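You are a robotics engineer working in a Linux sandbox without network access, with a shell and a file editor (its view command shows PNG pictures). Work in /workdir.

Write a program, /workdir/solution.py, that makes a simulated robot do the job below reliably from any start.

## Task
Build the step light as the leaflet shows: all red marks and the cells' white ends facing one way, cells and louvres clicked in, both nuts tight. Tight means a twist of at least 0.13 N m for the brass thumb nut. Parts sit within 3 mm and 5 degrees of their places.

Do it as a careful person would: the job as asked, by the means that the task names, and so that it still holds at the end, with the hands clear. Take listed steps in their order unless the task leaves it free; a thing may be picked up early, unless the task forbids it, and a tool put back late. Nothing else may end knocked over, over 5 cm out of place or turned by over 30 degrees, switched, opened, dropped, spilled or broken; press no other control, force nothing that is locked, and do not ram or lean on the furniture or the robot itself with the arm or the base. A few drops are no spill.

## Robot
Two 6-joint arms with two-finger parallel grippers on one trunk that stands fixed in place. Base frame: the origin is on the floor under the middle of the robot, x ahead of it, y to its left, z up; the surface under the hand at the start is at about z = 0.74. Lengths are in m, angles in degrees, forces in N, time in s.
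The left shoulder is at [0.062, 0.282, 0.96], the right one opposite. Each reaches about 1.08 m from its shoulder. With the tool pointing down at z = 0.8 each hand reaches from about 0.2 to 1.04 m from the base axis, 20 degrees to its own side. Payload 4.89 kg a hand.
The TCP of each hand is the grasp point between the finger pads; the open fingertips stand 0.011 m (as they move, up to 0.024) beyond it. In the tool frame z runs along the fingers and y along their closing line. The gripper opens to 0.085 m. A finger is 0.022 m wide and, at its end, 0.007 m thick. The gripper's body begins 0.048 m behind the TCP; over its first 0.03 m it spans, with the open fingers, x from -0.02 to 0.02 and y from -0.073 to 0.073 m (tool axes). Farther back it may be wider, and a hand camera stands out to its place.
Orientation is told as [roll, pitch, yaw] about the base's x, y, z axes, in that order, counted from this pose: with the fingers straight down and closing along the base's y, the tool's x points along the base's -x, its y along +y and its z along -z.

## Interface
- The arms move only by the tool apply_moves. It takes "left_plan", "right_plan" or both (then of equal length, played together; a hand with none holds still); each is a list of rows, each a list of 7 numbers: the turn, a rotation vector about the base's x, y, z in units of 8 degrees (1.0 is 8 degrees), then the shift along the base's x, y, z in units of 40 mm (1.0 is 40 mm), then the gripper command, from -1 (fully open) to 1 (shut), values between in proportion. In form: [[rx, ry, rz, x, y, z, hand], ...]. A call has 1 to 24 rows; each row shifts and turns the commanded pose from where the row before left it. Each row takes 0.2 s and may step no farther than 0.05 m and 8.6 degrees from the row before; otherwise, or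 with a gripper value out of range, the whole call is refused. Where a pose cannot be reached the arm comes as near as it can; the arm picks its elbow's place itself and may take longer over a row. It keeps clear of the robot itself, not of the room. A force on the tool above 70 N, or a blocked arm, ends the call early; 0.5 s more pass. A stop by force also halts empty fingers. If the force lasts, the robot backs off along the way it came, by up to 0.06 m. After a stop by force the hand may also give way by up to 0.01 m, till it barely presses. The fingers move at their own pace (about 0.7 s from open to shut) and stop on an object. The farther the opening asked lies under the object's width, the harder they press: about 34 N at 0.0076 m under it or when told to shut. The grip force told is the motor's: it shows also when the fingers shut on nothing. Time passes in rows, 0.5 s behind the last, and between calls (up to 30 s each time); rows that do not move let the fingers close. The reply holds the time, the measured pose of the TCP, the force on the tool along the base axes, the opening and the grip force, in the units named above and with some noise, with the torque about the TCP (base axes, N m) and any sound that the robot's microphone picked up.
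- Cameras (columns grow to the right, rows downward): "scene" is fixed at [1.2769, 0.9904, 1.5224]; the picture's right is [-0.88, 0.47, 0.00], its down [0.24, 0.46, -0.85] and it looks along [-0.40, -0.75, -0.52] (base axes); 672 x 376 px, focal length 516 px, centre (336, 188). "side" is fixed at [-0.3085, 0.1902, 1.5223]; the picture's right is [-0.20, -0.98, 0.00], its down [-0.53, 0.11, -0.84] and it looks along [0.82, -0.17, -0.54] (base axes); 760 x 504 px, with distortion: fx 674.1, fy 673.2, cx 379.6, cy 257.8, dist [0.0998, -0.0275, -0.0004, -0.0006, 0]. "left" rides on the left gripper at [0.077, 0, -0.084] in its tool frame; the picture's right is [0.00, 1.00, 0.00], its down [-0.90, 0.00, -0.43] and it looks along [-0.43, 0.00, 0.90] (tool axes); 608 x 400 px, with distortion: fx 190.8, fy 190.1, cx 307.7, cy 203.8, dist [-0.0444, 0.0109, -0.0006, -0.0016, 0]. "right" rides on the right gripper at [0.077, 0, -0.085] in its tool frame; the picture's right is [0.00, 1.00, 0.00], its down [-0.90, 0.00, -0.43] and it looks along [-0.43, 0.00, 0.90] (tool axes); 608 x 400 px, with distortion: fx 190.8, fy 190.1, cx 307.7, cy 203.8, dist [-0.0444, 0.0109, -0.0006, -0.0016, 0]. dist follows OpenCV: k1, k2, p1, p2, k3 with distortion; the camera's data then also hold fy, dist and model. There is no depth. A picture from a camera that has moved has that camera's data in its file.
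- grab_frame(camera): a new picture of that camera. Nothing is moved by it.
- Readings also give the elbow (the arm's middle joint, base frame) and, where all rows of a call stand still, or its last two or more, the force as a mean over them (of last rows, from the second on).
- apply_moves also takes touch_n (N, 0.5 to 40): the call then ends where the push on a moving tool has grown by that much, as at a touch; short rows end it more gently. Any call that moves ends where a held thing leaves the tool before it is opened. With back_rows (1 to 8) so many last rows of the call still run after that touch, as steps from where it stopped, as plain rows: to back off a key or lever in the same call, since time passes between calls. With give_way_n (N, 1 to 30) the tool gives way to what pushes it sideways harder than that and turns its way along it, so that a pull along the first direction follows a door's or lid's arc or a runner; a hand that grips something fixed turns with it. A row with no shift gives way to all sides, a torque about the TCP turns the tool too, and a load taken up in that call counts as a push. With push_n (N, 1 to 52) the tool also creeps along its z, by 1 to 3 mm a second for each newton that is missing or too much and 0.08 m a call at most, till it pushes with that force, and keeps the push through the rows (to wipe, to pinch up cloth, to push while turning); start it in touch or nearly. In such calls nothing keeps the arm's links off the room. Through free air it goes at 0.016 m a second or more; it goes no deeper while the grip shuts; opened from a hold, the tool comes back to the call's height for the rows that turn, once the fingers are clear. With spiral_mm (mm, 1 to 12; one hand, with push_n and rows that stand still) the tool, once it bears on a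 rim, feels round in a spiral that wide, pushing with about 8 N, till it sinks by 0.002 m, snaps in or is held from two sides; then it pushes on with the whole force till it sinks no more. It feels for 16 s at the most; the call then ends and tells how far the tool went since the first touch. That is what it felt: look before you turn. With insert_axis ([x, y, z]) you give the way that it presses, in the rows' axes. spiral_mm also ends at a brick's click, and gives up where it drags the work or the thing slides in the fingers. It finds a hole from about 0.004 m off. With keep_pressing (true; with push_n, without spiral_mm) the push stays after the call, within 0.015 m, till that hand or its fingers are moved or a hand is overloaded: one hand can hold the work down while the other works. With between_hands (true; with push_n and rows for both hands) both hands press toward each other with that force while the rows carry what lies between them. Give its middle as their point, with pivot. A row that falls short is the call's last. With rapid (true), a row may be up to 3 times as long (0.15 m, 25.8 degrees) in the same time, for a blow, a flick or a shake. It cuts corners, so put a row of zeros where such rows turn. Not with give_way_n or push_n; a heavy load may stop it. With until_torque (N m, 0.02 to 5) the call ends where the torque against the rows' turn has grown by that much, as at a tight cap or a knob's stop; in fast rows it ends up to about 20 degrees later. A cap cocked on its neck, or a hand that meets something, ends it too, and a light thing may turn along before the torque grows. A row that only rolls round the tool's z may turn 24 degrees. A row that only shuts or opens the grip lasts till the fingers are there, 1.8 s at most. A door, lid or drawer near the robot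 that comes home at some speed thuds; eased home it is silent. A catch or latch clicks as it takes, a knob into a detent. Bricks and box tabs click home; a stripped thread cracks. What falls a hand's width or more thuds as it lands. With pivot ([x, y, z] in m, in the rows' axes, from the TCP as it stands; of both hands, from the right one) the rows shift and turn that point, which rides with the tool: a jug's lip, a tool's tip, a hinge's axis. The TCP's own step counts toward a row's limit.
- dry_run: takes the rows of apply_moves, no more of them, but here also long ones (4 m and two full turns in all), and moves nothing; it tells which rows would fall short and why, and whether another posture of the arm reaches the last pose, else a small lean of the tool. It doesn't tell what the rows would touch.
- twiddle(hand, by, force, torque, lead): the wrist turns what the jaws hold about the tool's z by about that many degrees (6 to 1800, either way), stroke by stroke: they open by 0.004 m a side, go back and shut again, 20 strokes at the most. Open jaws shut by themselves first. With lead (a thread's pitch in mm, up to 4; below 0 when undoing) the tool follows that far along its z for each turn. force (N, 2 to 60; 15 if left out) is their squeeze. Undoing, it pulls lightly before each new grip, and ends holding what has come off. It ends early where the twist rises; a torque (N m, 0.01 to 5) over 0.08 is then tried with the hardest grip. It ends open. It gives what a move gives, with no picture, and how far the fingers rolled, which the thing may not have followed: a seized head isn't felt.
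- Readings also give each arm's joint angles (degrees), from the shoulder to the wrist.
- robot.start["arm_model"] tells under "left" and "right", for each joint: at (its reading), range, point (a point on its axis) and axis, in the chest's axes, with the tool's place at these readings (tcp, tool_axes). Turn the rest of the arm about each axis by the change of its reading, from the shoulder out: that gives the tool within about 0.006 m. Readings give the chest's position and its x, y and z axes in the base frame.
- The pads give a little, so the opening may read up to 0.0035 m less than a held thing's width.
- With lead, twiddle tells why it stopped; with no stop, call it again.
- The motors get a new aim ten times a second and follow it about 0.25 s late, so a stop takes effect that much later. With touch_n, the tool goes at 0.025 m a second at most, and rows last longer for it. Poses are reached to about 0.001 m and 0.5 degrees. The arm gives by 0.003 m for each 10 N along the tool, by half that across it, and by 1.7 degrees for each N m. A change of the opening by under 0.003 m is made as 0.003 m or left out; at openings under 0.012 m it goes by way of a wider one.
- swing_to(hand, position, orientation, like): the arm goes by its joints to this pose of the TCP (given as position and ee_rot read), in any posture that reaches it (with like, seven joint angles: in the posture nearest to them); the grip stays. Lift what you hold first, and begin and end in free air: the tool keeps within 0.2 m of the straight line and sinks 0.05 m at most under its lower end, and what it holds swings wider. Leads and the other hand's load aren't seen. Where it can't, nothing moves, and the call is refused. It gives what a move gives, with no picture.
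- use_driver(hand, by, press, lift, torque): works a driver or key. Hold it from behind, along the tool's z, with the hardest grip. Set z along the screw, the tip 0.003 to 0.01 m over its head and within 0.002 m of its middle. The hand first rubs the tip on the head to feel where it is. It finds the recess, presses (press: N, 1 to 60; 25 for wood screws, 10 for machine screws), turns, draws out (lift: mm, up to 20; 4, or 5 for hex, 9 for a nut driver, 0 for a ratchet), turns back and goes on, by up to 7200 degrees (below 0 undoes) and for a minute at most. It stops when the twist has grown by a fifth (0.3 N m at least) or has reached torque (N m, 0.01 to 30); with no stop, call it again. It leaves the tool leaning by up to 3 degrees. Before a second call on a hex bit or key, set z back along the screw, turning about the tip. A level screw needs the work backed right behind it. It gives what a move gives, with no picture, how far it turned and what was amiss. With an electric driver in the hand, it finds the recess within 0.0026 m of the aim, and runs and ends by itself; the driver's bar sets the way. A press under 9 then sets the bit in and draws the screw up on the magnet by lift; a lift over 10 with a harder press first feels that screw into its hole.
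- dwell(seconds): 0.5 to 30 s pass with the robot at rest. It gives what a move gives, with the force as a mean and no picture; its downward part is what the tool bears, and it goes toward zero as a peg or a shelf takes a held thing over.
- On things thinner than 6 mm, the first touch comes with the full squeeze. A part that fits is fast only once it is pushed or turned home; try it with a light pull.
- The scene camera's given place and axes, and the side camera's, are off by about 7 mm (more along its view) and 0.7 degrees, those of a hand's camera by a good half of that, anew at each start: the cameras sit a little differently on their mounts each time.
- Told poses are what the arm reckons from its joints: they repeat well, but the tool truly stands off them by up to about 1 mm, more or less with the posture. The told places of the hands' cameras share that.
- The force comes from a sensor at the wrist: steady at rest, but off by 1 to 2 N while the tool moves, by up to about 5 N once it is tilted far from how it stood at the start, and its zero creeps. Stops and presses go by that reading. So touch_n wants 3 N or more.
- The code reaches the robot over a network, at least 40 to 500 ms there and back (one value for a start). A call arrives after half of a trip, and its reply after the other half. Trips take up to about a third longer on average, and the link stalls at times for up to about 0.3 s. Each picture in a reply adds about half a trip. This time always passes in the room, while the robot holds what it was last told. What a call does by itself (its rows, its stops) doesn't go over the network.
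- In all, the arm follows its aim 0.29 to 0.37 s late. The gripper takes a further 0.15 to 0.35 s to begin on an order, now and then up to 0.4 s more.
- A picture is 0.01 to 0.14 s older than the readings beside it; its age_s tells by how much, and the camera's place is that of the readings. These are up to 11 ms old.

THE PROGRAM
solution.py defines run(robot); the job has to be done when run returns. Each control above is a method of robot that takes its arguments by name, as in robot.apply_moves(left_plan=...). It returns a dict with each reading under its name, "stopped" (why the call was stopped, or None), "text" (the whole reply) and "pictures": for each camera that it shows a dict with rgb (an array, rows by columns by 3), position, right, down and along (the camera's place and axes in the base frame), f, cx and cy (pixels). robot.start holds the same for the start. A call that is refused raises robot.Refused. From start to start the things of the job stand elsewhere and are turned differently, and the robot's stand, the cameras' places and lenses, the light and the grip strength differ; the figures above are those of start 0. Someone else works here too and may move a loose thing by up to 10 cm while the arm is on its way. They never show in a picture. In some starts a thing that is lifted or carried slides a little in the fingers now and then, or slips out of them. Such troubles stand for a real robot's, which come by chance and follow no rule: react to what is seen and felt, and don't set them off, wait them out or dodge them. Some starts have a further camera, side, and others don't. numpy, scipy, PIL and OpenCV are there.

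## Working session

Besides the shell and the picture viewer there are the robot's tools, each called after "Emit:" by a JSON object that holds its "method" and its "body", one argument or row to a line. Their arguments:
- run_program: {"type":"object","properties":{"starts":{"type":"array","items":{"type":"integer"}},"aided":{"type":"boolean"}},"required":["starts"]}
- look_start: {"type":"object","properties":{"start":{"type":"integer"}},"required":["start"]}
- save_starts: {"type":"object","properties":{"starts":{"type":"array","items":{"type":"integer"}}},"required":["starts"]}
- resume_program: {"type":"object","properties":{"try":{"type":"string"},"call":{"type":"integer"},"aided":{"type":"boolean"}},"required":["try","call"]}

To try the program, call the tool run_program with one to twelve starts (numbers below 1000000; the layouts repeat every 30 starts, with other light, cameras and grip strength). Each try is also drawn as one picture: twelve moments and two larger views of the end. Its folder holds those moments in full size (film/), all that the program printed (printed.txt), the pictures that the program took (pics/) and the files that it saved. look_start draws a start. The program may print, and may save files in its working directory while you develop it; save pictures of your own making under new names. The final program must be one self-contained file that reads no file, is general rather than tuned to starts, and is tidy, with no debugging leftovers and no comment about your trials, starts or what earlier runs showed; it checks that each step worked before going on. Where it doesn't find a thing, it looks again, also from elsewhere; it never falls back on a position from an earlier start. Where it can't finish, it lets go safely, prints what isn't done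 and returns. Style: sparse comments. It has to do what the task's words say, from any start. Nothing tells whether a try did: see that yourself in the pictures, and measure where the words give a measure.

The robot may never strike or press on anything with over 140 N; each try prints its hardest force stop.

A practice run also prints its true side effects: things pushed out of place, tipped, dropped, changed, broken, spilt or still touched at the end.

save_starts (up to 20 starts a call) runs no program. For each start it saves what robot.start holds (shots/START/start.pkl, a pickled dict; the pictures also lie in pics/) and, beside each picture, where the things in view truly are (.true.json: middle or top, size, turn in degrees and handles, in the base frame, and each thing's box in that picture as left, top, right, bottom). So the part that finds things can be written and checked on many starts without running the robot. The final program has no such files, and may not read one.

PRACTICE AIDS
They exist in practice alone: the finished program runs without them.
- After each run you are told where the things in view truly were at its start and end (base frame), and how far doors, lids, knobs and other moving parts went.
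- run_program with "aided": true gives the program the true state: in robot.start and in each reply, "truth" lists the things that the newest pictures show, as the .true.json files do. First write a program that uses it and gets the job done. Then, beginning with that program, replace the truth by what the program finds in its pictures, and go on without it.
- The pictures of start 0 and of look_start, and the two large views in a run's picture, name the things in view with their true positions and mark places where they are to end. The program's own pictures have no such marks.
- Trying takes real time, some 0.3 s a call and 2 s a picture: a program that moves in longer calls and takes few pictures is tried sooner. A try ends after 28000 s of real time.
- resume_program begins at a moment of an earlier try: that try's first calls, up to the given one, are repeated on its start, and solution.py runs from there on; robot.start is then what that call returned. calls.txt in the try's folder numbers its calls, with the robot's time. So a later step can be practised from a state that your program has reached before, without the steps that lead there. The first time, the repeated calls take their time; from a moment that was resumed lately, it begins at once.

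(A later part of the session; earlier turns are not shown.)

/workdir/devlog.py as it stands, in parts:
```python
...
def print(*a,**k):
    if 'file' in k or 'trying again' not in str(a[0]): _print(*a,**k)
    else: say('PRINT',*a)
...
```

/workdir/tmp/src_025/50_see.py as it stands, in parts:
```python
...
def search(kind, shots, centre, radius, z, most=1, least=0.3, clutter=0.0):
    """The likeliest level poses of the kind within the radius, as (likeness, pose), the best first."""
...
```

View /workdir/tmp/a.png

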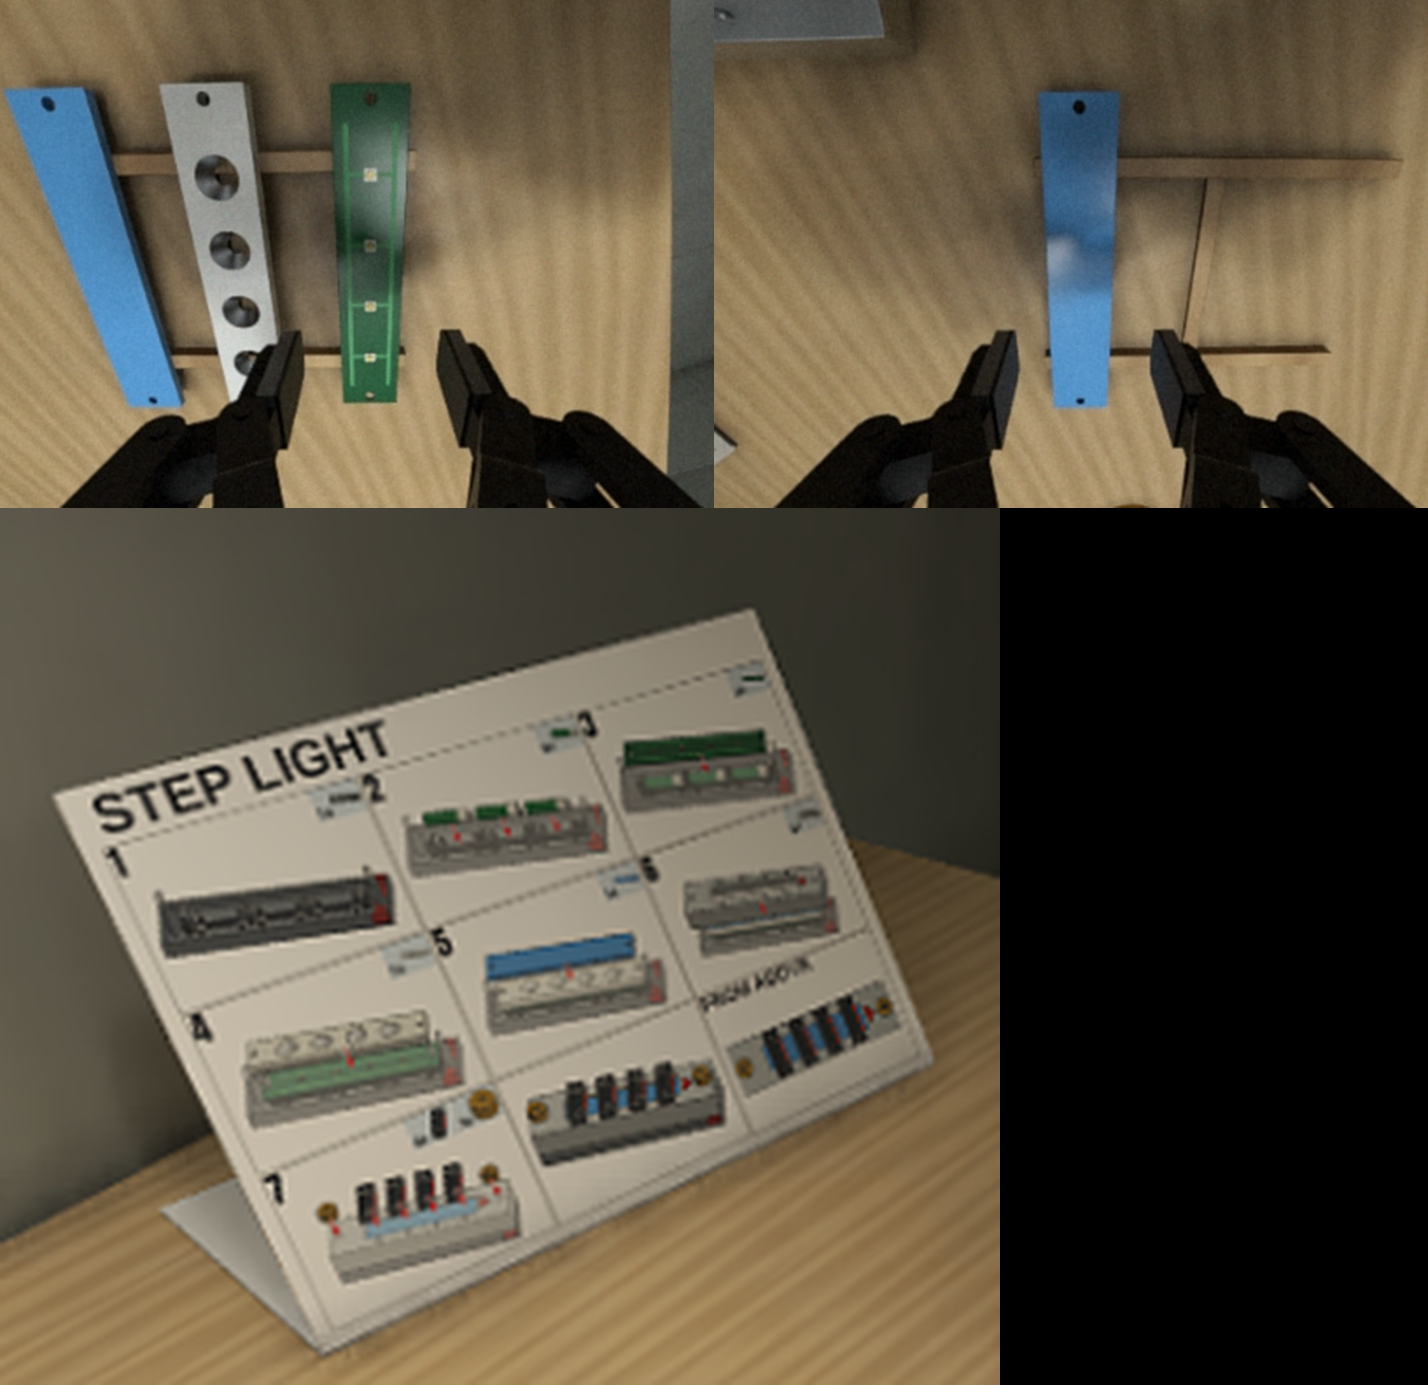

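Emit:
{"method": "run_program", "body": {
  "starts": [116,117,118,119,120,121,122,123,124,125]
}}

```text
start 116: the program ran to its end; ended at 1157 s after 375 calls; force stops 0; side effects: none; picture: runs/026_start116/film.png
truly, at the start (base frame, m): step light housing middle [0.746, 0.161, 0.769], turned -156.0 degrees; green lamp board middle [0.952, 0.301, 0.751], turned -144.0 degrees; white reflector middle [0.994, 0.243, 0.755], turned -144.0 degrees; blue lens middle [1.036, 0.185, 0.753], turned -144.0 degrees; step light cover middle [0.881, -0.119, 0.757], turned -137.0 degrees; green cell middle [0.622, 0.046, 0.753], turned -139.0 degrees; green cell middle [0.649, 0.014, 0.753], turned -139.0 degrees; green cell middle [0.677, -0.018, 0.753], turned -139.0 degrees; brass thumb nut middle [0.77, -0.311, 0.746], turned -130.0 degrees; brass thumb nut middle [0.61, -0.062, 0.746], turned 153.0 degrees; black louvre middle [0.798, 0.031, 0.745], turned 164.0 degrees; black louvre middle [0.774, -0.101, 0.745], turned -105.0 degrees; black louvre middle [0.593, -0.199, 0.745], turned 101.0 degrees; black louvre middle [0.652, -0.28, 0.745], turned 40.0 degrees; cell rest middle [0.648, 0.015, 0.746], turned -139.0 degrees
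truly, at the end (base frame, m): step light housing middle [0.745, 0.16, 0.769], turned -156.0 degrees; green lamp board middle [0.745, 0.159, 0.765], turned -156.0 degrees; white reflector middle [0.746, 0.16, 0.772], turned -155.0 degrees; blue lens middle [0.745, 0.159, 0.78], turned -156.0 degrees; step light cover middle [0.745, 0.159, 0.775], turned -156.0 degrees; green cell middle [0.797, 0.183, 0.756], turned -156.0 degrees; green cell middle [0.693, 0.136, 0.756], turned -156.0 degrees; green cell middle [0.745, 0.159, 0.755], turned -155.0 degrees; brass thumb nut middle [0.653, 0.118, 0.794], turned -123.0 degrees; brass thumb nut middle [0.837, 0.201, 0.794], turned -160.0 degrees; black louvre middle [0.794, 0.181, 0.793], turned -156.0 degrees; black louvre middle [0.728, 0.151, 0.793], turned -156.0 degrees; black louvre middle [0.761, 0.166, 0.793], turned -156.0 degrees; black louvre middle [0.696, 0.136, 0.793], turned -156.0 degrees
The step light is built.

start 117: the program ran to its end; ended at 1288 s after 499 calls; force stops 0; side effects: none; picture: runs/026_start117/film.png
truly, at the start (base frame, m): step light housing middle [0.708, 0.197, 0.769], turned -119.0 degrees; green lamp board middle [0.944, 0.261, 0.751], turned -143.0 degrees; white reflector middle [0.988, 0.204, 0.755], turned -143.0 degrees; blue lens middle [1.032, 0.147, 0.753], turned -143.0 degrees; step light cover middle [0.849, -0.009, 0.757], turned -123.0 degrees; green cell middle [0.642, -0.056, 0.753], turned -134.0 degrees; green cell middle [0.672, -0.085, 0.753], turned -134.0 degrees; green cell middle [0.702, -0.114, 0.753], turned -134.0 degrees; brass thumb nut middle [0.795, 0.072, 0.746], turned -4.0 degrees; brass thumb nut middle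 [0.413, 0.049, 0.746], turned -167.0 degrees; black louvre middle [0.728, -0.167, 0.745], turned -56.0 degrees; black louvre middle [0.51, -0.083, 0.745], turned -6.0 degrees; black louvre middle [0.662, -0.275, 0.745], turned 167.0 degrees; black louvre middle [0.577, 0.063, 0.745], turned 133.0 degrees; cell rest middle [0.671, -0.084, 0.746], turned -134.0 degrees; parts rest middle [0.988, 0.204, 0.745], turned -143.0 degrees
truly, at the end (base frame, m): step light housing middle [0.707, 0.197, 0.769], turned -119.0 degrees; green lamp board middle [0.707, 0.197, 0.765], turned -119.0 degrees; white reflector middle [0.707, 0.197, 0.772], turned -119.0 degrees; blue lens middle [0.707, 0.197, 0.78], turned -118.0 degrees; step light cover middle [0.707, 0.196, 0.775], turned -119.0 degrees; green cell middle [0.734, 0.247, 0.755], turned -119.0 degrees; green cell middle [0.707, 0.197, 0.756], turned -119.0 degrees; green cell middle [0.68, 0.147, 0.755], turned -119.0 degrees; brass thumb nut middle [0.659, 0.108, 0.794], turned 146.0 degrees; brass thumb nut middle [0.755, 0.286, 0.794], turned -93.0 degrees; black louvre middle [0.698, 0.181, 0.793], turned -119.0 degrees; black louvre middle [0.716, 0.212, 0.793], turned -119.0 degrees; black louvre middle [0.681, 0.149, 0.793], turned -119.0 degrees; black louvre middle [0.733, 0.244, 0.793], turned -119.0 degrees
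The step light is built.

start 118: the program ran to its end; ended at 1205 s after 456 calls; force stops 0; side effects: none; picture: runs/026_start118/film.png
truly, at the start (base frame, m): step light housing middle [0.788, 0.215, 0.769], turned -93.0 degrees; green lamp board middle [0.96, 0.353, 0.751], turned -124.0 degrees; white reflector middle [1.02, 0.313, 0.755], turned -124.0 degrees; blue lens middle [1.08, 0.273, 0.753], turned -124.0 degrees; step light cover middle [0.975, 0.023, 0.757], turned 79.0 degrees; green cell middle [0.699, 0.002, 0.753], turned -166.0 degrees; green cell middle [0.709, -0.039, 0.753], turned -166.0 degrees; green cell middle [0.719, -0.079, 0.753], turned -166.0 degrees; brass thumb nut middle [0.705, -0.182, 0.746], turned 48.0 degrees; brass thumb nut middle [0.822, -0.282, 0.746], turned 151.0 degrees; black louvre middle [0.628, 0.065, 0.745], turned -64.0 degrees; black louvre middle [0.58, 0.007, 0.745], turned 51.0 degrees; black louvre middle [0.787, -0.165, 0.745], turned 29.0 degrees; black louvre middle [0.854, -0.084, 0.745], turned 75.0 degrees; cell rest middle [0.709, -0.038, 0.746], turned -166.0 degrees
truly, at the end (base frame, m): step light housing middle [0.788, 0.215, 0.769], turned -93.0 degrees; green lamp board middle [0.789, 0.215, 0.765], turned 87.0 degrees; white reflector middle [0.788, 0.215, 0.772], turned 87.0 degrees; blue lens middle [0.788, 0.216, 0.78], turned 87.0 degrees; step light cover middle [0.788, 0.216, 0.775], turned -93.0 degrees; green cell middle [0.789, 0.215, 0.755], turned -93.0 degrees; green cell middle [0.791, 0.272, 0.755], turned -93.0 degrees; green cell middle [0.786, 0.158, 0.755], turned -93.0 degrees; brass thumb nut middle [0.793, 0.316, 0.794],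 turned 147.0 degrees; brass thumb nut middle [0.783, 0.114, 0.794], turned 71.0 degrees; black louvre middle [0.79, 0.27, 0.793], turned -93.0 degrees; black louvre middle [0.789, 0.234, 0.793], turned -93.0 degrees; black louvre middle [0.785, 0.162, 0.793], turned -93.0 degrees; black louvre middle [0.787, 0.198, 0.793], turned -92.0 degrees
The step light is built.

start 119: the program ran to its end; ended at 1061 s after 381 calls; force stops 0; side effects: none; picture: runs/026_start119/film.png
truly, at the start (base frame, m): step light housing middle [0.695, 0.086, 0.769], turned -61.0 degrees; green lamp board middle [0.886, 0.274, 0.751], turned -119.0 degrees; white reflector middle [0.949, 0.239, 0.755], turned -119.0 degrees; blue lens middle [1.012, 0.205, 0.753], turned -119.0 degrees; step light cover middle [0.936, -0.028, 0.757], turned 138.0 degrees; green cell middle [0.699, -0.121, 0.753], turned -130.0 degrees; green cell middle [0.731, -0.148, 0.753], turned -130.0 degrees; green cell middle [0.763, -0.175, 0.753], turned -130.0 degrees; brass thumb nut middle [0.641, -0.23, 0.746], turned 134.0 degrees; brass thumb nut middle [0.704, -0.365, 0.746], turned -93.0 degrees; black louvre middle [0.882, -0.225, 0.745], turned -70.0 degrees; black louvre middle [0.755, -0.31, 0.745], turned 66.0 degrees; black louvre middle [0.486, 0.075, 0.745], turned -51.0 degrees; black louvre middle [0.591, -0.301, 0.745], turned -149.0 degrees; cell rest middle [0.73, -0.147, 0.746], turned -130.0 degrees; parts rest middle [0.949, 0.239, 0.745], turned -119.0 degrees
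truly, at the end (base frame, m): step light housing middle [0.695, 0.085, 0.769], turned -60.0 degrees; green lamp board middle [0.695, 0.085, 0.765], turned 120.0 degrees; white reflector middle [0.694, 0.085, 0.772], turned 120.0 degrees; blue lens middle [0.695, 0.085, 0.78], turned 120.0 degrees; step light cover middle [0.694, 0.085, 0.775], turned -60.0 degrees; green cell middle [0.666, 0.134, 0.755], turned -61.0 degrees; green cell middle [0.695, 0.085, 0.755], turned -61.0 degrees; green cell middle [0.723, 0.035, 0.755], turned -60.0 degrees; brass thumb nut middle [0.645, 0.173, 0.794], turned -124.0 degrees; brass thumb nut middle [0.745, -0.003, 0.794], turned -174.0 degrees; black louvre middle [0.721, 0.038, 0.793], turned -60.0 degrees; black louvre middle [0.703, 0.07, 0.793], turned -60.0 degrees; black louvre middle [0.667, 0.132, 0.793], turned -60.0 degrees; black louvre middle [0.685, 0.101, 0.793], turned -60.0 degrees
The step light is built.

start 120: the program ran to its end; ended at 1279 s after 442 calls; force stops 0; side effects: none; picture: runs/026_start120/film.png
truly, at the start (base frame, m): step light housing middle [0.642, 0.077, 0.769], turned 141.0 degrees; green lamp board middle [0.837, 0.296, 0.751], turned -116.0 degrees; white reflector middle [0.902, 0.265, 0.755], turned -116.0 degrees; blue lens middle [0.967, 0.233, 0.753], turned -116.0 degrees; step light cover middle [0.804, -0.02, 0.757], turned -140.0 degrees; green cell middle [0.599, -0.059, 0.753], turned -137.0 degrees; green cell middle [0.628, -0.09, 0.753], turned -137.0 degrees; green cell middle [0.657, -0.12, 0.753], turned -137.0 degrees; brass thumb nut middle [0.531, -0.217, 0.746], turned -178.0 degrees; brass thumb nut middle [0.603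, 0.007, 0.746], turned 33.0 degrees; black louvre middle [0.951, -0.018, 0.745], turned 91.0 degrees; black louvre middle [0.85, -0.128, 0.745], turned 179.0 degrees; black louvre middle [0.715, -0.319, 0.745], turned 95.0 degrees; black louvre middle [0.462, -0.062, 0.745], turned 107.0 degrees; cell rest middle [0.627, -0.089, 0.746], turned -137.0 degrees; parts rest middle [0.902, 0.265, 0.745], turned -116.0 degrees
truly, at the end (base frame, m): step light housing middle [0.642, 0.08, 0.769], turned 141.0 degrees; green lamp board middle [0.641, 0.08, 0.765], turned 141.0 degrees; white reflector middle [0.642, 0.08, 0.772], turned 141.0 degrees; blue lens middle [0.642, 0.08, 0.78], turned 141.0 degrees; step light cover middle [0.642, 0.079, 0.775], turned 142.0 degrees; green cell middle [0.686, 0.045, 0.755], turned 141.0 degrees; green cell middle [0.642, 0.08, 0.757], turned 141.0 degrees; green cell middle [0.597, 0.116, 0.755], turned 142.0 degrees; brass thumb nut middle [0.562, 0.143, 0.794], turned 133.0 degrees; brass thumb nut middle [0.721, 0.017, 0.794], turned -51.0 degrees; black louvre middle [0.599, 0.113, 0.793], turned 142.0 degrees; black louvre middle [0.656, 0.068, 0.793], turned 142.0 degrees; black louvre middle [0.628, 0.091, 0.793], turned 142.0 degrees; black louvre middle [0.684, 0.046, 0.793], turned 142.0 degrees
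The step light is built.

start 121: the program ran to its end; ended at 1079 s after 361 calls; force stops 0; side effects: none; picture: runs/026_start121/film.png
truly, at the start (base frame, m): step light housing middle [0.742, 0.17, 0.769], turned 79.0 degrees; green lamp board middle [0.888, 0.455, 0.751], turned -172.0 degrees; white reflector middle [0.898, 0.384, 0.755], turned -172.0 degrees; blue lens middle [0.907, 0.312, 0.753], turned -172.0 degrees; step light cover middle [0.85, 0.032, 0.757], turned -155.0 degrees; green cell middle [0.546, 0.025, 0.753], turned -142.0 degrees; green cell middle [0.572, -0.008, 0.753], turned -142.0 degrees; green cell middle [0.598, -0.041, 0.753], turned -142.0 degrees; brass thumb nut middle [0.57, 0.1, 0.746], turned 21.0 degrees; brass thumb nut middle [0.443, -0.06, 0.746], turned -137.0 degrees; black louvre middle [0.645, -0.061, 0.745], turned -44.0 degrees; black louvre middle [0.573, -0.177, 0.745], turned 70.0 degrees; black louvre middle [0.469, -0.093, 0.745], turned 128.0 degrees; black louvre middle [0.838, -0.124, 0.745], turned -35.0 degrees; parts rest middle [0.898, 0.384, 0.745], turned -172.0 degrees; cell rest middle [0.572, -0.007, 0.746], turned -142.0 degrees
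truly, at the end (base frame, m): step light housing middle [0.743, 0.171, 0.769], turned 78.0 degrees; green lamp board middle [0.744, 0.17, 0.765], turned -102.0 degrees; white reflector middle [0.743, 0.171, 0.772], turned -102.0 degrees; blue lens middle [0.743, 0.171, 0.78], turned -102.0 degrees; step light cover middle [0.744, 0.17, 0.775], turned 78.0 degrees; green cell middle [0.732, 0.115, 0.755], turned 79.0 degrees; green cell middle [0.743, 0.171, 0.755], turned 78.0 degrees; green cell middle [0.755, 0.227, 0.756], turned 79.0 degrees; brass thumb nut middle [0.764, 0.27, 0.794], turned 110.0 degrees; brass thumb nut middle [0.723, 0.072, 0.794], turned 134.0 degrees; black louvre middle [0.74, 0.152, 0.793], turned 79.0 degrees; black louvre middle [0.748, 0.188, 0.793], turned 78.0 degrees; black louvre middle [0.733, 0.117, 0.793], turned 78.0 degrees; black louvre middle [0.755, 0.223, 0.793], turned 78.0 degrees
The step light is built.

start 122: the program ran to its end; ended at 1074 s after 394 calls; force stops 0; side effects: none; picture: runs/026_start122/film.png
truly, at the start (base frame, m): step light housing middle [0.705, 0.201, 0.769], turned -147.0 degrees; green lamp board middle [1.002, 0.31, 0.751], turned -160.0 degrees; white reflector middle [1.026, 0.242, 0.755], turned -160.0 degrees; blue lens middle [1.05, 0.175, 0.753], turned -160.0 degrees; step light cover middle [0.854, -0.007, 0.757], turned 25.0 degrees; green cell middle [0.587, -0.002, 0.753], turned -101.0 degrees; green cell middle [0.629, -0.01, 0.753], turned -101.0 degrees; green cell middle [0.67, -0.018, 0.753], turned -101.0 degrees; brass thumb nut middle [0.785, -0.176, 0.746], turned -149.0 degrees; brass thumb nut middle [0.519, -0.031, 0.746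], turned -132.0 degrees; black louvre middle [0.379, 0.006, 0.745], turned 61.0 degrees; black louvre middle [0.74, 0.113, 0.745], turned -56.0 degrees; black louvre middle [0.527, -0.108, 0.745], turned 30.0 degrees; black louvre middle [0.709, -0.139, 0.745], turned -156.0 degrees; cell rest middle [0.628, -0.01, 0.746], turned -101.0 degrees; step light leaflet middle [1.004, -0.215, 0.873], turned -127.0 degrees
truly, at the end (base frame, m): step light housing middle [0.702, 0.199, 0.769], turned -147.0 degrees; green lamp board middle [0.702, 0.199, 0.765], turned -147.0 degrees; white reflector middle [0.702, 0.199, 0.772], turned -147.0 degrees; blue lens middle [0.702, 0.199, 0.78], turned -147.0 degrees; step light cover middle [0.701, 0.2, 0.775], turned -147.0 degrees; green cell middle [0.654, 0.169, 0.755], turned -147.0 degrees; green cell middle [0.75, 0.23, 0.755], turned -147.0 degrees; green cell middle [0.702, 0.199, 0.755], turned -147.0 degrees; brass thumb nut middle [0.617, 0.145, 0.794], turned -144.0 degrees; brass thumb nut middle [0.787, 0.254, 0.794], turned -86.0 degrees; black louvre middle [0.716, 0.209, 0.793], turned -147.0 degrees; black louvre middle [0.686, 0.19, 0.793], turned -147.0 degrees; black louvre middle [0.656, 0.17, 0.793], turned -147.0 degrees; black louvre middle [0.746, 0.229, 0.793], turned -147.0 degrees
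The step light is built.

start 123: the program ran to its end; ended at 1060 s after 401 calls; force stops 0; side effects: none; picture: runs/026_start123/film.png
truly, at the start (base frame, m): step light housing middle [0.686, 0.151, 0.769], turned -43.0 degrees; green lamp board middle [0.906, 0.312, 0.751], turned -130.0 degrees; white reflector middle [0.962, 0.266, 0.755], turned -130.0 degrees; blue lens middle [1.017, 0.22, 0.753], turned -130.0 degrees; step light cover middle [0.807, -0.005, 0.757], turned -123.0 degrees; green cell middle [0.594, 0.053, 0.753], turned -111.0 degrees; green cell middle [0.633, 0.038, 0.753], turned -111.0 degrees; green cell middle [0.672, 0.023, 0.753], turned -111.0 degrees; brass thumb nut middle [0.512, 0.089, 0.746], turned 84.0 degrees; brass thumb nut middle [0.584, -0.122, 0.746], turned -89.0 degrees; black louvre middle [0.853, 0.158, 0.745], turned -134.0 degrees; black louvre middle [0.554, -0.224, 0.745], turned 177.0 degrees; black louvre middle [0.913, -0.055, 0.745], turned 8.0 degrees; black louvre middle [0.715, -0.268, 0.745], turned -53.0 degrees; cell rest middle [0.632, 0.038, 0.746], turned -111.0 degrees
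truly, at the end (base frame, m): step light housing middle [0.683, 0.152, 0.769], turned -43.0 degrees; green lamp board middle [0.683, 0.153, 0.765], turned 137.0 degrees; white reflector middle [0.683, 0.152, 0.772], turned 137.0 degrees; blue lens middle [0.684, 0.152, 0.78], turned 137.0 degrees; step light cover middle [0.682, 0.153, 0.775], turned -43.0 degrees; green cell middle [0.641, 0.191, 0.755], turned -43.0 degrees; green cell middle [0.683, 0.152, 0.755], turned -43.0 degrees; green cell middle [0.725, 0.113, 0.755], turned -43.0 degrees; brass thumb nut middle [0.609, 0.221, 0.794], turned -9.0 degrees; brass thumb nut middle [0.757, 0.083, 0.794], turned -176.0 degrees; black louvre middle [0.643, 0.189, 0.793], turned -42.0 degrees; black louvre middle [0.669, 0.165, 0.793], turned -43.0 degrees; black louvre middle [0.722, 0.116, 0.793], turned -43.0 degrees; black louvre middle [0.696, 0.141, 0.793], turned -43.0 degrees
The step light is built.

start 124: the program ran to its end; ended at 991 s after 356 calls; force stops 0; side effects: none; picture: runs/026_start124/film.png
truly, at the start (base frame, m): step light housing middle [0.717, 0.14, 0.769], turned 143.0 degrees; green lamp board middle [0.871, 0.298, 0.751], turned -144.0 degrees; white reflector middle [0.913, 0.239, 0.755], turned -144.0 degrees; blue lens middle [0.955, 0.181, 0.753], turned -144.0 degrees; step light cover middle [0.884, -0.109, 0.757], turned -129.0 degrees; green cell middle [0.618, 0.049, 0.753], turned -119.0 degrees; green cell middle [0.655, 0.029, 0.753], turned -119.0 degrees; green cell middle [0.692, 0.009, 0.753], turned -119.0 degrees; brass thumb nut middle [0.73, -0.044, 0.746], turned 175.0 degrees; brass thumb nut middle [0.578, -0.208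, 0.746], turned -164.0 degrees; black louvre middle [0.652, -0.293, 0.745], turned -84.0 degrees; black louvre middle [0.628, -0.136, 0.745], turned -119.0 degrees; black louvre middle [0.783, -0.005, 0.745], turned 143.0 degrees; black louvre middle [0.743, -0.192, 0.745], turned 24.0 degrees; cell rest middle [0.654, 0.03, 0.746], turned -119.0 degrees
truly, at the end (base frame, m): step light housing middle [0.715, 0.141, 0.769], turned 143.0 degrees; green lamp board middle [0.715, 0.141, 0.765], turned 143.0 degrees; white reflector middle [0.716, 0.141, 0.772], turned 143.0 degrees; blue lens middle [0.716, 0.141, 0.78], turned 143.0 degrees; step light cover middle [0.715, 0.141, 0.775], turned 143.0 degrees; green cell middle [0.761, 0.107, 0.755], turned 143.0 degrees; green cell middle [0.715, 0.141, 0.755], turned 143.0 degrees; green cell middle [0.67, 0.175, 0.755], turned 143.0 degrees; brass thumb nut middle [0.635, 0.202, 0.794], turned 88.0 degrees; brass thumb nut middle [0.796, 0.08, 0.794], turned 143.0 degrees; black louvre middle [0.672, 0.174, 0.793], turned 143.0 degrees; black louvre middle [0.729, 0.131, 0.793], turned 143.0 degrees; black louvre middle [0.7, 0.152, 0.793], turned 143.0 degrees; black louvre middle [0.758, 0.109, 0.793], turned 143.0 degrees
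The step light is built.

start 125: the program ran to its end; ended at 1022 s after 355 calls; force stops 0; side effects: none; picture: runs/026_start125/film.png
truly, at the start (base frame, m): step light housing middle [0.66, 0.134, 0.769], turned -171.0 degrees; green lamp board middle [0.946, 0.289, 0.751], turned -140.0 degrees; white reflector middle [0.992, 0.234, 0.755], turned -140.0 degrees; blue lens middle [1.038, 0.178, 0.753], turned -140.0 degrees; step light cover middle [0.798, -0.046, 0.757], turned -79.0 degrees; green cell middle [0.598, -0.042, 0.753], turned -158.0 degrees; green cell middle [0.614, -0.081, 0.753], turned -158.0 degrees; green cell middle [0.629, -0.12, 0.753], turned -158.0 degrees; brass thumb nut middle [0.699, -0.139, 0.746], turned 39.0 degrees; brass thumb nut middle [0.529, -0.172, 0.746], turned 59.0 degrees; black louvre middle [0.484, 0.114, 0.745], turned -149.0 degrees; black louvre middle [0.775, -0.234, 0.745], turned 154.0 degrees; black louvre middle [0.673, -0.2, 0.745], turned 150.0 degrees; black louvre middle [0.596, -0.312, 0.745], turned -152.0 degrees; cell rest middle [0.613, -0.08, 0.746], turned -158.0 degrees; parts rest middle [0.992, 0.234, 0.745], turned -140.0 degrees
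truly, at the end (base frame, m): step light housing middle [0.659, 0.134, 0.769], turned -171.0 degrees; green lamp board middle [0.66, 0.134, 0.765], turned -171.0 degrees; white reflector middle [0.66, 0.134, 0.772], turned -172.0 degrees; blue lens middle [0.659, 0.134, 0.78], turned -172.0 degrees; step light cover middle [0.659, 0.134, 0.775], turned -172.0 degrees; green cell middle [0.659, 0.134, 0.755], turned -172.0 degrees; green cell middle [0.716, 0.143, 0.755], turned -171.0 degrees; green cell middle [0.603, 0.126, 0.755], turned -172.0 degrees; brass thumb nut middle [0.759, 0.149, 0.794], turned 63.0 degrees; brass thumb nut middle [0.56, 0.119, 0.794], turned 85.0 degrees; black louvre middle [0.676, 0.137, 0.793], turned -172.0 degrees; black louvre middle [0.605, 0.126, 0.793], turned -172.0 degrees; black louvre middle [0.712, 0.142, 0.793], turned -172.0 degrees; black louvre middle [0.641, 0.131, 0.793], turned -171.0 degrees
The step light is built.
```

```bash
cd /workdir; python3 stats.py 026 600; grep -h -o "heard:[^|]*" runs/026_*/trace.txt | sort | uniq -c; grep -n -E "LOWER.*cell@0" -A12 runs/026_start120/trace.txt | cut -c1-260; echo; grep -h -E "LOWER.*cell" -A14 runs/02[56]_*/trace.txt | grep "lower ->" | awk '{print $6,$7,$8}' | tr -d '[]' | python3 -c "
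import sys
print(len(sys.stdin.read().split('\n')))"
```

```text
026_start116 t=1157.1 The step light is built. | celx3 boa ref slide len cov loux4 <310:nut is no longer under hand> nutx2
026_start117 t=1287.9 The step light is built. | celx3 boa ref slide len cov!5 cov!8 cov lou!4 loux2 lou!3 loux2 nut!10 nut <384:nut has slipped out of fingers> relay slidex2 <389:nut cannot be brought within reach> relay slidex2 <393:nut cannot be brought within reach> relay slidex2 <397:nut cannot be brought within reach> relayx2 <418:nut lies otherwise than expected> relay <433:nut lies otherwise than expected> <435:nut lies otherwise than expected> <437:nut lies otherwise than expected> nut!10 nut
026_start118 t=1205.0 The step light is built. | celx3 boa slide ref slide len relay slide cov lou!5 loux2 relayx2 lou!5 lou relay lou nut relay nut
026_start119 t=1061.0 The step light is built. | celx3 boa ref slide len cov lou!4 loux2 lou!5 lou lou!4 lou nutx2
026_start120 t=1279.0 The step light is built. | celx3 boa ref <160:lens has slipped out of fingers> slide relay slide <169:lens cannot be brought within reach> slide len cov loux2 <283:louvre has slipped out of fingers> <295:louvre is no longer under hand> lou relay <335:louvre has slipped out of fingers> relay lou!3 lou nutx2
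026_start121 t=1078.8 The step light is built. | celx3 boa ref len cov lou!4 loux3 relay lou nutx2
026_start122 t=1074.5 The step light is built. | celx3 boa ref slide len cov lou!4 loux2 lou!4 lou lou!5 lou nut nut!10 nut
026_start123 t=1059.5 The step light is built. | celx3 boa ref slide len cov lou!4 <226:louvre has slid in fingers> loux3 relay lou nutx2
026_start124 t=991.0 The step light is built. | celx3 boa ref len cov loux4 nut nut!9 nut
026_start125 t=1022.3 The step light is built. | celx3 boa ref slide len cov loux4 nut nut!10 nut
     51 heard: snap
     19 heard: snap 
125:[76] LOWER right [642.45  78.9  773.9  -38.45  -0.    -0.  ] cell@0 {'searching': False}
126-[77]     apply r 5  t=174.2 [643.3  79.2 838.1] [-0.1, -0.3, -38.4] F [-0.01, 0.34, 0.06] M [-0.09, 0.07, 0.02] w 14.0 20.9 
127-[78]     apply r 7  t=176.7 [642.6  78.5 837.7] [0.2, 0.6, -38.4] F [-0.46, -0.03, 0.34] M [0.01, -0.04, 0.01] w 14.0 21.2 
128-[79]     apply r 7  t=179.1 [642.   78.7 838.6] [0.0, -0.1, -38.4] F [-0.08, 0.21, 0.01] M [-0.06, 0.01, 0.02] w 14.0 21.6 
129-[80]     apply r 7  t=181.5 [642.3  78.9 838.4] [0.1, -0.3, -38.4] F [-0.05, 0.15, 0.02] M [-0.01, -0.01, 0.01] w 14.0 21.2 
130-[80]  trimmed [ -0.22  -0.02 -64.5   -0.1    0.3   -0.05]
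131-[81]     apply r 11 {'touch_n': 8} t=184.8 [642.8  79.1 792.9] [0.1, -0.3, -38.4] F [-0.7, 0.5, -0.1] M [-0.08, -0.09, 0.02] w 14.0 21.3 
132-[82]     apply r 14 {'touch_n': 8} t=188.3 [641.8  78.3 775.2] [0.0, -0.3, -38.4] F [0.1, 0.6, -5.0] M [-0.09, 0.03, 0.03] w 14.0 21.4 heard: snap | stopped in row 13 (right hand): 
133-[83]     apply r 2  t=189.7 [642.2  78.8 776.4] [0.1, -0.3, -38.4] F [0.08, 0.67, -5.13] M [-0.08, 0.01, 0.02] w 14.0 20.9 
134-[83]  lower -> True [-0.13 -0.23  2.5   0.1  -0.3   0.05]
135-[84]     apply r 2  t=192.4 [642.3  78.7 775.5] [0.1, -0.3, -38.4] F [-0.05, -0.17, -0.05] M [0.0, 0.02, 0.01] w 24.1 0.1 
136-[85]     apply r 7  t=194.8 [642.   78.6 838.2] [0.1, -0.3, -38.4] F [0.51, 0.54, -0.49] M [-0.08, 0.14, 0.0] w 24.1 0.1 
137-[86]     frame right # 27

61
```

```bash
cd /workdir && cat > tmp/cells.py <<'EOF'
import sys,re,glob
import numpy as np
for d in sorted(glob.glob(f'runs/{sys.argv[1]}')):
    out=[];on=False
    for l in open(d+'/trace.txt'):
        m=re.search(r'LOWER \w+ \[(.*?)\] (\w+)@',l)
        if m: on=m.group(2)==sys.argv[2]; gz=float(m.group(1).split()[2]); cur=[]
        m=re.search(r"touch_n': (\d+)} t=\S+ \[(.*?)\] \[.*?\] F \[(.*?)\]",l)
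        if m and on:
            g=float(m.group(2).split()[2])-gz
            if g<(17 if sys.argv[2]=='cell' else 7): cur.append('%s:%.1f/%.0fN%s'%(m.group(1),g,float(m.group(3).split(',')[2]),'*' if 'snap' in l else ''))
        if 'lower ->' in l and on: out.append(' '.join(cur)); on=False
    print(d[-3:],' | '.join(out))
EOF
python3 tmp/cells.py '02[56]*' cell; python3 tmp/cells.py '026*' louvre
```

```text
106 8:1.5/-3N 20:0.5/6N* | 8:0.9/-3N* | 8:1.5/-3N*
107 8:1.3/-3N* | 8:2.8/-1N 20:-0.3/7N* | 8:1.5/-3N 20:-0.0/6N*
108 8:2.3/-3N 20:0.3/6N* | 8:1.2/-4N* | 8:1.9/-3N 20:0.1/9N*
109 8:2.0/-4N 20:0.2/8N* | 8:1.7/-4N 20:-0.1/6N* | 8:1.4/-4N*
110 8:1.6/-4N* 20:0.1/6N | 8:1.3/-5N 20:0.6/6N* | 8:1.6/-4N* 20:-0.0/6N
111 8:-0.1/1N* | 8:0.2/1N* | 8:2.0/-3N 20:0.3/9N*
112 8:2.5/-4N* 20:0.0/8N | 8:2.0/-4N 20:0.1/7N* | 8:1.9/-4N 20:0.1/7N*
113 8:1.8/-3N 20:-0.3/6N* | 8:0.9/-5N* | 8:1.9/-3N 20:-0.3/8N*
114 8:2.4/-3N 20:-0.1/9N* | 8:1.9/-4N 20:-0.1/7N* | 8:1.9/-3N 20:-0.3/8N*
115 8:1.8/-3N* 20:0.1/6N | 8:0.6/-5N* | 8:2.2/-3N 20:-0.2/6N*
116 8:0.8/-4N* | 8:1.6/-5N 20:0.1/7N* | 8:0.4/-5N*
117 8:2.1/-3N 20:-0.2/8N* | 8:1.4/-4N* | 8:1.5/-3N 20:-0.3/7N*
118 8:2.3/-3N 20:-0.1/7N* | 8:2.2/-4N 20:-0.0/7N* | 8:1.7/-3N* 20:0.1/7N
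119 8:1.8/-4N* 20:0.1/6N | 8:1.4/-4N 20:0.5/5N* | 8:0.1/6N*
120 8:1.5/-3N 20:-0.9/6N* | 8:1.3/-5N* | 8:2.0/-3N 20:0.1/8N*
121 8:2.0/-3N 20:0.1/6N* | 8:1.6/-5N 20:0.4/6N* | 8:1.5/-3N*
122 8:2.6/-4N 20:0.1/9N* | 8:-0.1/2N* | 8:1.8/-3N 20:-0.0/8N*
123 8:5.7/-3N 20:2.5/11N* 32:2.3/18N | 8:2.9/-1N 20:0.1/9N* | 8:0.0/1N*
124 8:0.2/6N* | 8:1.8/-4N 20:-0.1/5N* | 8:1.7/-4N 20:0.1/6N*
125 8:2.1/-4N* 20:0.4/7N | 8:1.8/-4N 20:0.3/6N* | 8:2.9/-1N 20:-0.2/10N*
116 8:1.0/1N 20:0.7/14N 32:-0.8/20N* | 8:0.9/1N 20:0.6/14N 32:-0.7/20N* | 8:2.5/1N 20:0.9/1N* | 8:1.2/2N 20:1.0/14N 32:-0.3/20N*
117 8:3.5/2N | 8:5.8/1N 20:0.3/23N* | 8:0.9/2N 20:0.6/16N 32:-1.2/20N* | 8:2.8/2N | 8:2.8/2N 20:1.4/18N* | 8:0.6/1N 20:0.4/13N 32:-0.5/18N*
118 8:4.7/1N | 8:1.0/1N 20:0.7/14N 32:-0.3/19N* | 8:2.8/0N 20:0.7/12N 32:-0.7/18N* | 8:4.7/1N | 8:4.2/0N | 8:2.4/-2N* 20:-0.1/8N
119 8:3.5/0N | 8:1.0/1N 20:0.7/14N 32:-0.5/22N* | 8:0.9/2N 20:0.6/15N 32:-0.2/20N* | 8:4.8/-0N | 8:4.3/0N | 8:4.0/-1N | 8:2.2/-4N* 20:-0.4/6N
120 8:0.8/1N 20:0.5/14N 32:-0.4/19N* | 8:1.1/1N 20:0.8/14N 32:-0.5/22N* | 8:0.7/2N 20:0.5/12N 32:-0.5/18N* | 8:3.4/1N | 8:3.7/-0N 20:-0.3/17N*
121 8:4.0/1N | 8:4.1/0N 20:-1.1/17N* | 8:2.5/-2N* 20:-0.3/8N | 8:1.0/2N 20:0.7/14N 32:-0.2/20N* | 8:2.4/-2N* 20:-0.3/10N
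122 8:4.0/2N | 8:3.4/-1N 20:-0.2/18N* | 8:0.8/2N 20:0.5/15N 32:-0.5/20N* | 8:3.9/1N | 8:3.5/0N 20:-0.4/19N* | 8:4.8/1N | 8:3.4/-1N
123 8:3.5/-0N | 8:1.1/2N 20:0.7/16N 32:-0.7/22N* | 8:0.7/1N 20:0.4/13N 32:-0.6/20N* | 8:0.9/2N 20:0.7/13N 32:-0.3/18N* | 8:1.0/2N 20:0.7/13N 32:-0.4/18N*
124 8:0.9/0N 20:0.7/12N 32:-0.3/15N* | 8:-0.0/-1N* | 8:1.0/1N 20:0.8/12N 32:-0.1/17N* | 8:1.1/0N 20:0.9/12N 32:0.1/17N*
125 8:0.8/2N 20:0.5/14N 32:-0.3/20N* | 8:0.8/2N 20:0.5/16N 32:-0.4/21N* | 8:1.0/1N 20:0.6/16N 32:-0.3/21N* | 8:1.0/2N 20:0.7/14N 32:-0.3/18N*
```

```bash
cd /workdir && cat tr.sh; ./tr.sh runs/026_start117 376 470 'apply|frame|trimmed' 200 | head -120
```

```text
#!/bin/bash
# tr.sh RUN from to [grep -v pattern] [width]
awk -v a=$2 -v b=$3 -F'[][]' '$2>=a && $2<=b' runs/$1/trace.txt | grep -v "${4:-NOTHING}" | sed 's/  */ /g' | cut -c1-${5:-210}awk: fatal: cannot open file `runs/runs/026_start117/trace.txt' for reading: No such file or directory
```

```bash
cd /workdir && ./tr.sh 026_start117 380 462 'apply\|trimmed' 180 | head -150
```

```text
[381] frame left # 91
[381] fit 112 nut [91] [795.45 71.87 740. 150. -0. -0. ] d [ 0.23 -0.33 -0. -0. 0. 0. ] sup 0.95 n 74 err [0.09 0.07 4. ]
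[381] fit 113 nut [90, 91] [795.52 71.75 740. 150.01 -0. -0. ] d [-0.12 0.07 -0. -0. 0. 0. ] sup 0.90 n 148 err [0.07 0.06 4. ]
[384] TROUBLE in fill the nut has slipped out of the fingers
[384] PRINT the nut has slipped out of the fingers; trying again
[385] FILL nut@101 
[385] FIND_AGAIN nut[ 759.49 168.04 740. -119.5 0. 0. ] 
[387] frame left # 92
[389] frame left # 93
[389] askew [92, 93] 0.78 [745.95 172.6 738.4 8.37 1.87 1.25]
[389] askew [92, 93] 0.67 [745.74 173.1 738.64 160.29 3. 7.49]
[389] CHECK_NEIGHBOURS nut[ 747.08 176.48 743.22 -111.62 -6.82 -4.42] 
[389] found nut[ 747.08 176.48 743.22 -111.62 -6.82 -4.42]
[389] RELAY nut[ 747.08 176.48 743.22 -111.62 -6.82 -4.42] 
[389] relay -> False
[389] SLIDE nut[ 747.08 176.48 743.22 -111.62 -6.82 -4.42] 
[389] slide -> False
[389] SLIDE nut[ 747.08 176.48 743.22 -111.62 -6.82 -4.42] 
[389] slide -> False
[389] TROUBLE in fill the nut cannot be brought within reach
[389] PRINT the nut cannot be brought within reach; trying again
[389] FILL nut@101 
[389] FIND_AGAIN nut[ 747.08 176.48 743.22 -111.62 -6.82 -4.42] 
[391] frame left # 94
[393] frame left # 95
[393] askew [94, 95] 0.82 [747.8 172.87 738.38 11.15 1.87 -4.15]
[393] askew [94, 95] 0.78 [747.95 174.26 738.55 162.47 -0.91 -3.22]
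[393] CHECK_NEIGHBOURS nut[ 747.67 176.09 743.25 -109.33 -8.74 -8.88] 
[393] found nut[ 747.67 176.09 743.25 -109.33 -8.74 -8.88]
[393] RELAY nut[ 747.67 176.09 743.25 -109.33 -8.74 -8.88] 
[393] relay -> False
[393] SLIDE nut[ 747.67 176.09 743.25 -109.33 -8.74 -8.88] 
[393] slide -> False
[393] SLIDE nut[ 747.67 176.09 743.25 -109.33 -8.74 -8.88] 
[393] slide -> False
[393] TROUBLE in fill the nut cannot be brought within reach
[393] PRINT the nut cannot be brought within reach; trying again
[393] FILL nut@101 
[393] FIND_AGAIN nut[ 747.67 176.09 743.25 -109.33 -8.74 -8.88] 
[395] frame left # 96
[397] frame left # 97
[397] askew [96, 97] 0.76 [747.69 172.9 738.41 12.78 3.2 -3.3 ]
[397] askew [96, 97] 0.72 [748.37 173.66 738.4 168.3 -1.14 -4.98]
[397] CHECK_NEIGHBOURS nut[ 748.06 176.11 742.75 -107.74 -9.76 -8.05] 
[397] found nut[ 748.06 176.11 742.75 -107.74 -9.76 -8.05]
[397] RELAY nut[ 748.06 176.11 742.75 -107.74 -9.76 -8.05] 
[397] relay -> False
[397] SLIDE nut[ 748.06 176.11 742.75 -107.74 -9.76 -8.05] 
[397] slide -> False
[397] SLIDE nut[ 748.06 176.11 742.75 -107.74 -9.76 -8.05] 
[397] slide -> False
[397] TROUBLE in fill the nut cannot be brought within reach
[397] PRINT the nut cannot be brought within reach; trying again
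[397] FILL nut@101 
[397] FIND_AGAIN nut[ 748.06 176.11 742.75 -107.74 -9.76 -8.05] 
[399] frame left # 98
[401] frame left # 99
[401] askew [98, 99] 0.80 [748.17 171.61 738.3 7.4 -1.53 -6.02]
[401] askew [98, 99] 0.78 [747.93 173.17 738.26 167.89 -1.36 -6.11]
[401] CHECK_NEIGHBOURS nut*1[746.81 176.96 740. -29.14 0. 0. ] 
[401] found nut*1[746.81 176.96 740. -29.14 0. 0. ]
[401] RELAY nut*1[746.81 176.96 740. -29.14 0. 0. ] 
[401] PICK nut*1[746.81 176.96 740. -29.14 0. 0. ] left cost 11.8 hold [ 6.11 0. 28.49 0. 0. 10. ] 
[403] frame left # 100
[405] frame left # 101
[405] fit 148 nut*1 [100, 101] [753.21 173.07 737.11 -21.2 -7.01 -13.76] d [-2.77 0.12 -3.44 0.11 2.03 3.49] sup 0.44 n 75 err [0.72 0.17 1.66]
[405] fit 149 nut*1 [100, 101] [751.89 174.12 740. -28.28 -0. -0. ] d [-1.61 0.51 0. -0. -0. -7.09] sup 0.29 n 90 err [0.29 0.17 1.76]
[405] fit 150 nut*1 [100, 101] [746.14 177.11 738.42 -32.1 0.52 0.9 ] d [-0.66 -0.2 -1.58 -0.01 1.04 -2.96] sup 0.65 n 62 err [0.87 0.14 1.6 ]
[405] fit 151 nut*1 [100, 101] [746.06 177.16 740. -34.29 0. 0. ] d [-0.09 -0. -0. 0. 0. -2.2 ] sup 0.69 n 63 err [0.2 0.15 1.61]
[408] frame left # 102
[408] fit 152 nut*1 [102] [746.78 176.34 740. -32.07 0. 0. ] d [ 1.05 -0.27 0. 0. 0. 2.22] sup 0.49 n 36 err [0.2 0.15 2.09]
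[408] fit 153 nut*1 [100, 101, 102] [746.48 176.88 740. -35.51 0. 0. ] d [-0.54 0.3 -0. -0. 0. -3.44] sup 0.58 n 100 err [0.16 0.11 1.34]
[410] SET_DOWN left [775. 125. 740. -44.14 0. 0. ] 
[416] relay -> True
[416] RELAY nut*1[774.53 125.41 740. -44.12 0. 0. ] 
[416] PICK nut*1[774.53 125.41 740. -44.12 0. 0. ] left cost 0.8 hold [ 0. 0. 26.95 0. 0. 0. ] 
[418] frame left # 103
[418] fit 154 nut*1 [103] [775.19 125.98 740. -1.22 -0. 0. ] d [ 2.56 1.66 0. -0. 0. -0.93] sup 0.55 n 62 err [0.16 0.15 1.5 ]
[418] TROUBLE in pick the nut lies otherwise than expected
[418] TROUBLE in relay the nut lies otherwise than expected
[418] TROUBLE in fill the nut lies otherwise than expected
[418] PRINT the nut lies otherwise than expected; trying again
[418] FILL nut@101 
[418] RELAY nut*1[775.19 125.98 740. -1.22 -0. 0. ] 
[418] PICK nut*1[775.19 125.98 740. -1.22 -0. 0. ] left cost 0.3 hold [ 0. 0. 26.95 0. 0. 0. ] 
[420] frame left # 104
[420] fit 155 nut*1 [104] [773.37 125.25 740. -0.48 -0. 0. ] d [ 0.5 2.71 -0. -0. 0. 0.56] sup 0.63 n 62 err [0.16 0.15 1.5 ]
[423] frame left # 105
[423] fit 156 nut*1 [105] [772.42 125.05 740. -0.94 -0. 0. ] d [-0.95 -0.21 -0. 0. -0. -0.45] sup 0.61 n 62 err [0.15 0.12 1.54]
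[423] fit 157 nut*1 [104, 105] [773.02 125.29 740. -0.97 -0. 0. ] d [ 0.6 0.25 -0. -0. -0. -0.03] sup 0.54 n 124 err [0.11 0.09 1.14]
[425] SET_DOWN left [775. 125. 740. 28.78 0. 0. ] 
[431] relay -> True
[431] PICK nut*1[774.82 125.35 740. 29. 0. 0. ] left cost 26.1 hold [ -5.52 0. 29.35 0. 0. -25. ] 
[433] frame left # 106
[433] fit 158 nut*1 [106] [776.83 125.81 740. 77.38 0. -0. ] d [ 3.59 0.79 0. -0. -0. -4.78] sup 0.62 n 62 err [0.14 0.17 1.26]
[433] TROUBLE in pick the nut lies otherwise than expected
[433] TROUBLE in fill the nut lies otherwise than expected
[433] PRINT the nut lies otherwise than expected; trying again
[433] FILL nut@101 
[433] PICK nut*1[776.83 125.81 740. 77.38 0. -0. ] left cost 33.9 hold [-10.78 0. 29.24 0. 0. -30. ] 
[435] frame left # 107
[435] fit 159 nut*1 [107] [777.19 126.17 740. 61.27 -0. 0. ] d [ 6. 3.1 0. -0. 0. 2.46] sup 0.48 n 62 err [0.21 0.15 1.65]
[435] TROUBLE in pick the nut lies otherwise than expected
[435] TROUBLE in fill the nut lies otherwise than expected
[435] PRINT the nut lies otherwise than expected; trying again
[435] FILL nut@101 
[435] PICK nut*1[777.19 126.17 740. 61.27 -0. 0. ] left cost 33.4 hold [-10.78 0. 29.24 0. 0. -30. ] 
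[437] frame left # 108
[437] fit 160 nut*1 [108] [773.39 117.24 740. 15.03 0. -0. ] d [-1.08 -2.65 -0. 0. -0. -0.99] sup 0.40 n 62 err [0.2 0.27 1.87]
[437] TROUBLE in pick the nut lies otherwise than expected
[437] TROUBLE in fill the nut lies otherwise than expected
[437] PRINT the nut lies otherwise than expected; trying again
[437] FILL nut@101 
[437] PICK nut*1[773.39 117.24 740. 15.03 0. -0. ] left cost 36.3 hold [ -6.78 0. 29.24 180. -0. -30. ] 
[440] frame left # 109
[440] fit 161 nut*1 [109] [776.37 125.86 740. 24.38 -0. -0. ] d [ 1.2 1.33 -0. -0. -0. 0.46] sup 0.54 n 62 err [0.17 0.15 1.71]
[443] frame left # 110
[443] fit 162 nut*1 [110] [777.37 126.71 740. 30.06 0. -0. ] d [ 1.26 0.36 -0. -0. -0. 5.68] sup 0.44 n 62 err [0.13 0.14 0.96]
[443] fit 163 nut*1 [109, 110] [777.53 126.73 740. 31.92 0. -0. ] d [ 0.15 -0.06 -0. 0. -0. 1.86] sup 0.41 n 124 err [0.11 0.1 0.87]
[445] TIP left 
[445] SET_DOWN left [769.44 121.7 745.2 31.92 -31.73 50.92] 
[451] FIND_AGAIN nut*1[777.53 126.73 740. 31.92 0. -0. ] 
[453] frame left # 111
[455] frame left # 112
[455] askew [111, 112] 1.00 [761.56 115.32 742.27 -7.1 0. 0. ]
[455] askew [111, 112] 1.00 [759.04 115.85 740.43 76.33 0. 0.01]
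[455] CHECK_NEIGHBOURS nut[761.6 114.82 741.54 22.9 -5.4 -1.6 ] 
[455] found nut[761.6 114.82 741.54 22.9 -5.4 -1.6 ]
[455] PICK nut[761.6 114.82 741.54 22.9 -5.4 -1.6 ] left cost 0.1 hold [ 0. 0. 26.45 180. 0. 0. ] 
[457] frame left # 113
[459] frame left # 114
[459] fit 175 nut [113, 114] [762.18 115.14 741.57 166.15 -2.86 -6.27] d [-0.83 -0.09 -0.52 1.28 6.77 -0. ] sup 0.83 n 148 err [0.17 0.15 4. ]
[459] fit 176 nut [113, 114] [761.83 115.29 740. 166.15 0. -0. ] d [ 0.38 -0.06 0. -0. 0. -0. ] sup 0.73 n 148 err [0.1 0.08 4. ]
[459] fit 177 nut [113, 114] [762.21 115.06 741.58 173.16 -3.38 -6.46] d [-0.58 -0.3 0.04 -2.59 4.57 -0. ] sup 0.82 n 148 err [0.17 0.15 4. ]
[459] fit 178 nut [113, 114] [761.83 115.29 740. 173.15 0. -0. ] d [ 0.41 -0.18 0. -0. 0. -0. ] sup 0.73 n 148 err [0.1 0.08 4. ]
[462] frame left # 115
[462] fit 179 nut [115] [761.26 115.14 741.47 172.9 -2.86 -6.27] d [ 0.92 0.11 -0. -0. -0. 0. ] sup 0.80 n 74 err [0.12 0.07 4. ]
[462] fit 180 nut [113, 114, 115] [761.98 115.09 741.55 172.9 -2.86 -6.27] d [-0.73 -0.04 -0. -0. 0. 0. ] sup 0.78 n 222 err [0.07 0.05 4. ]
```

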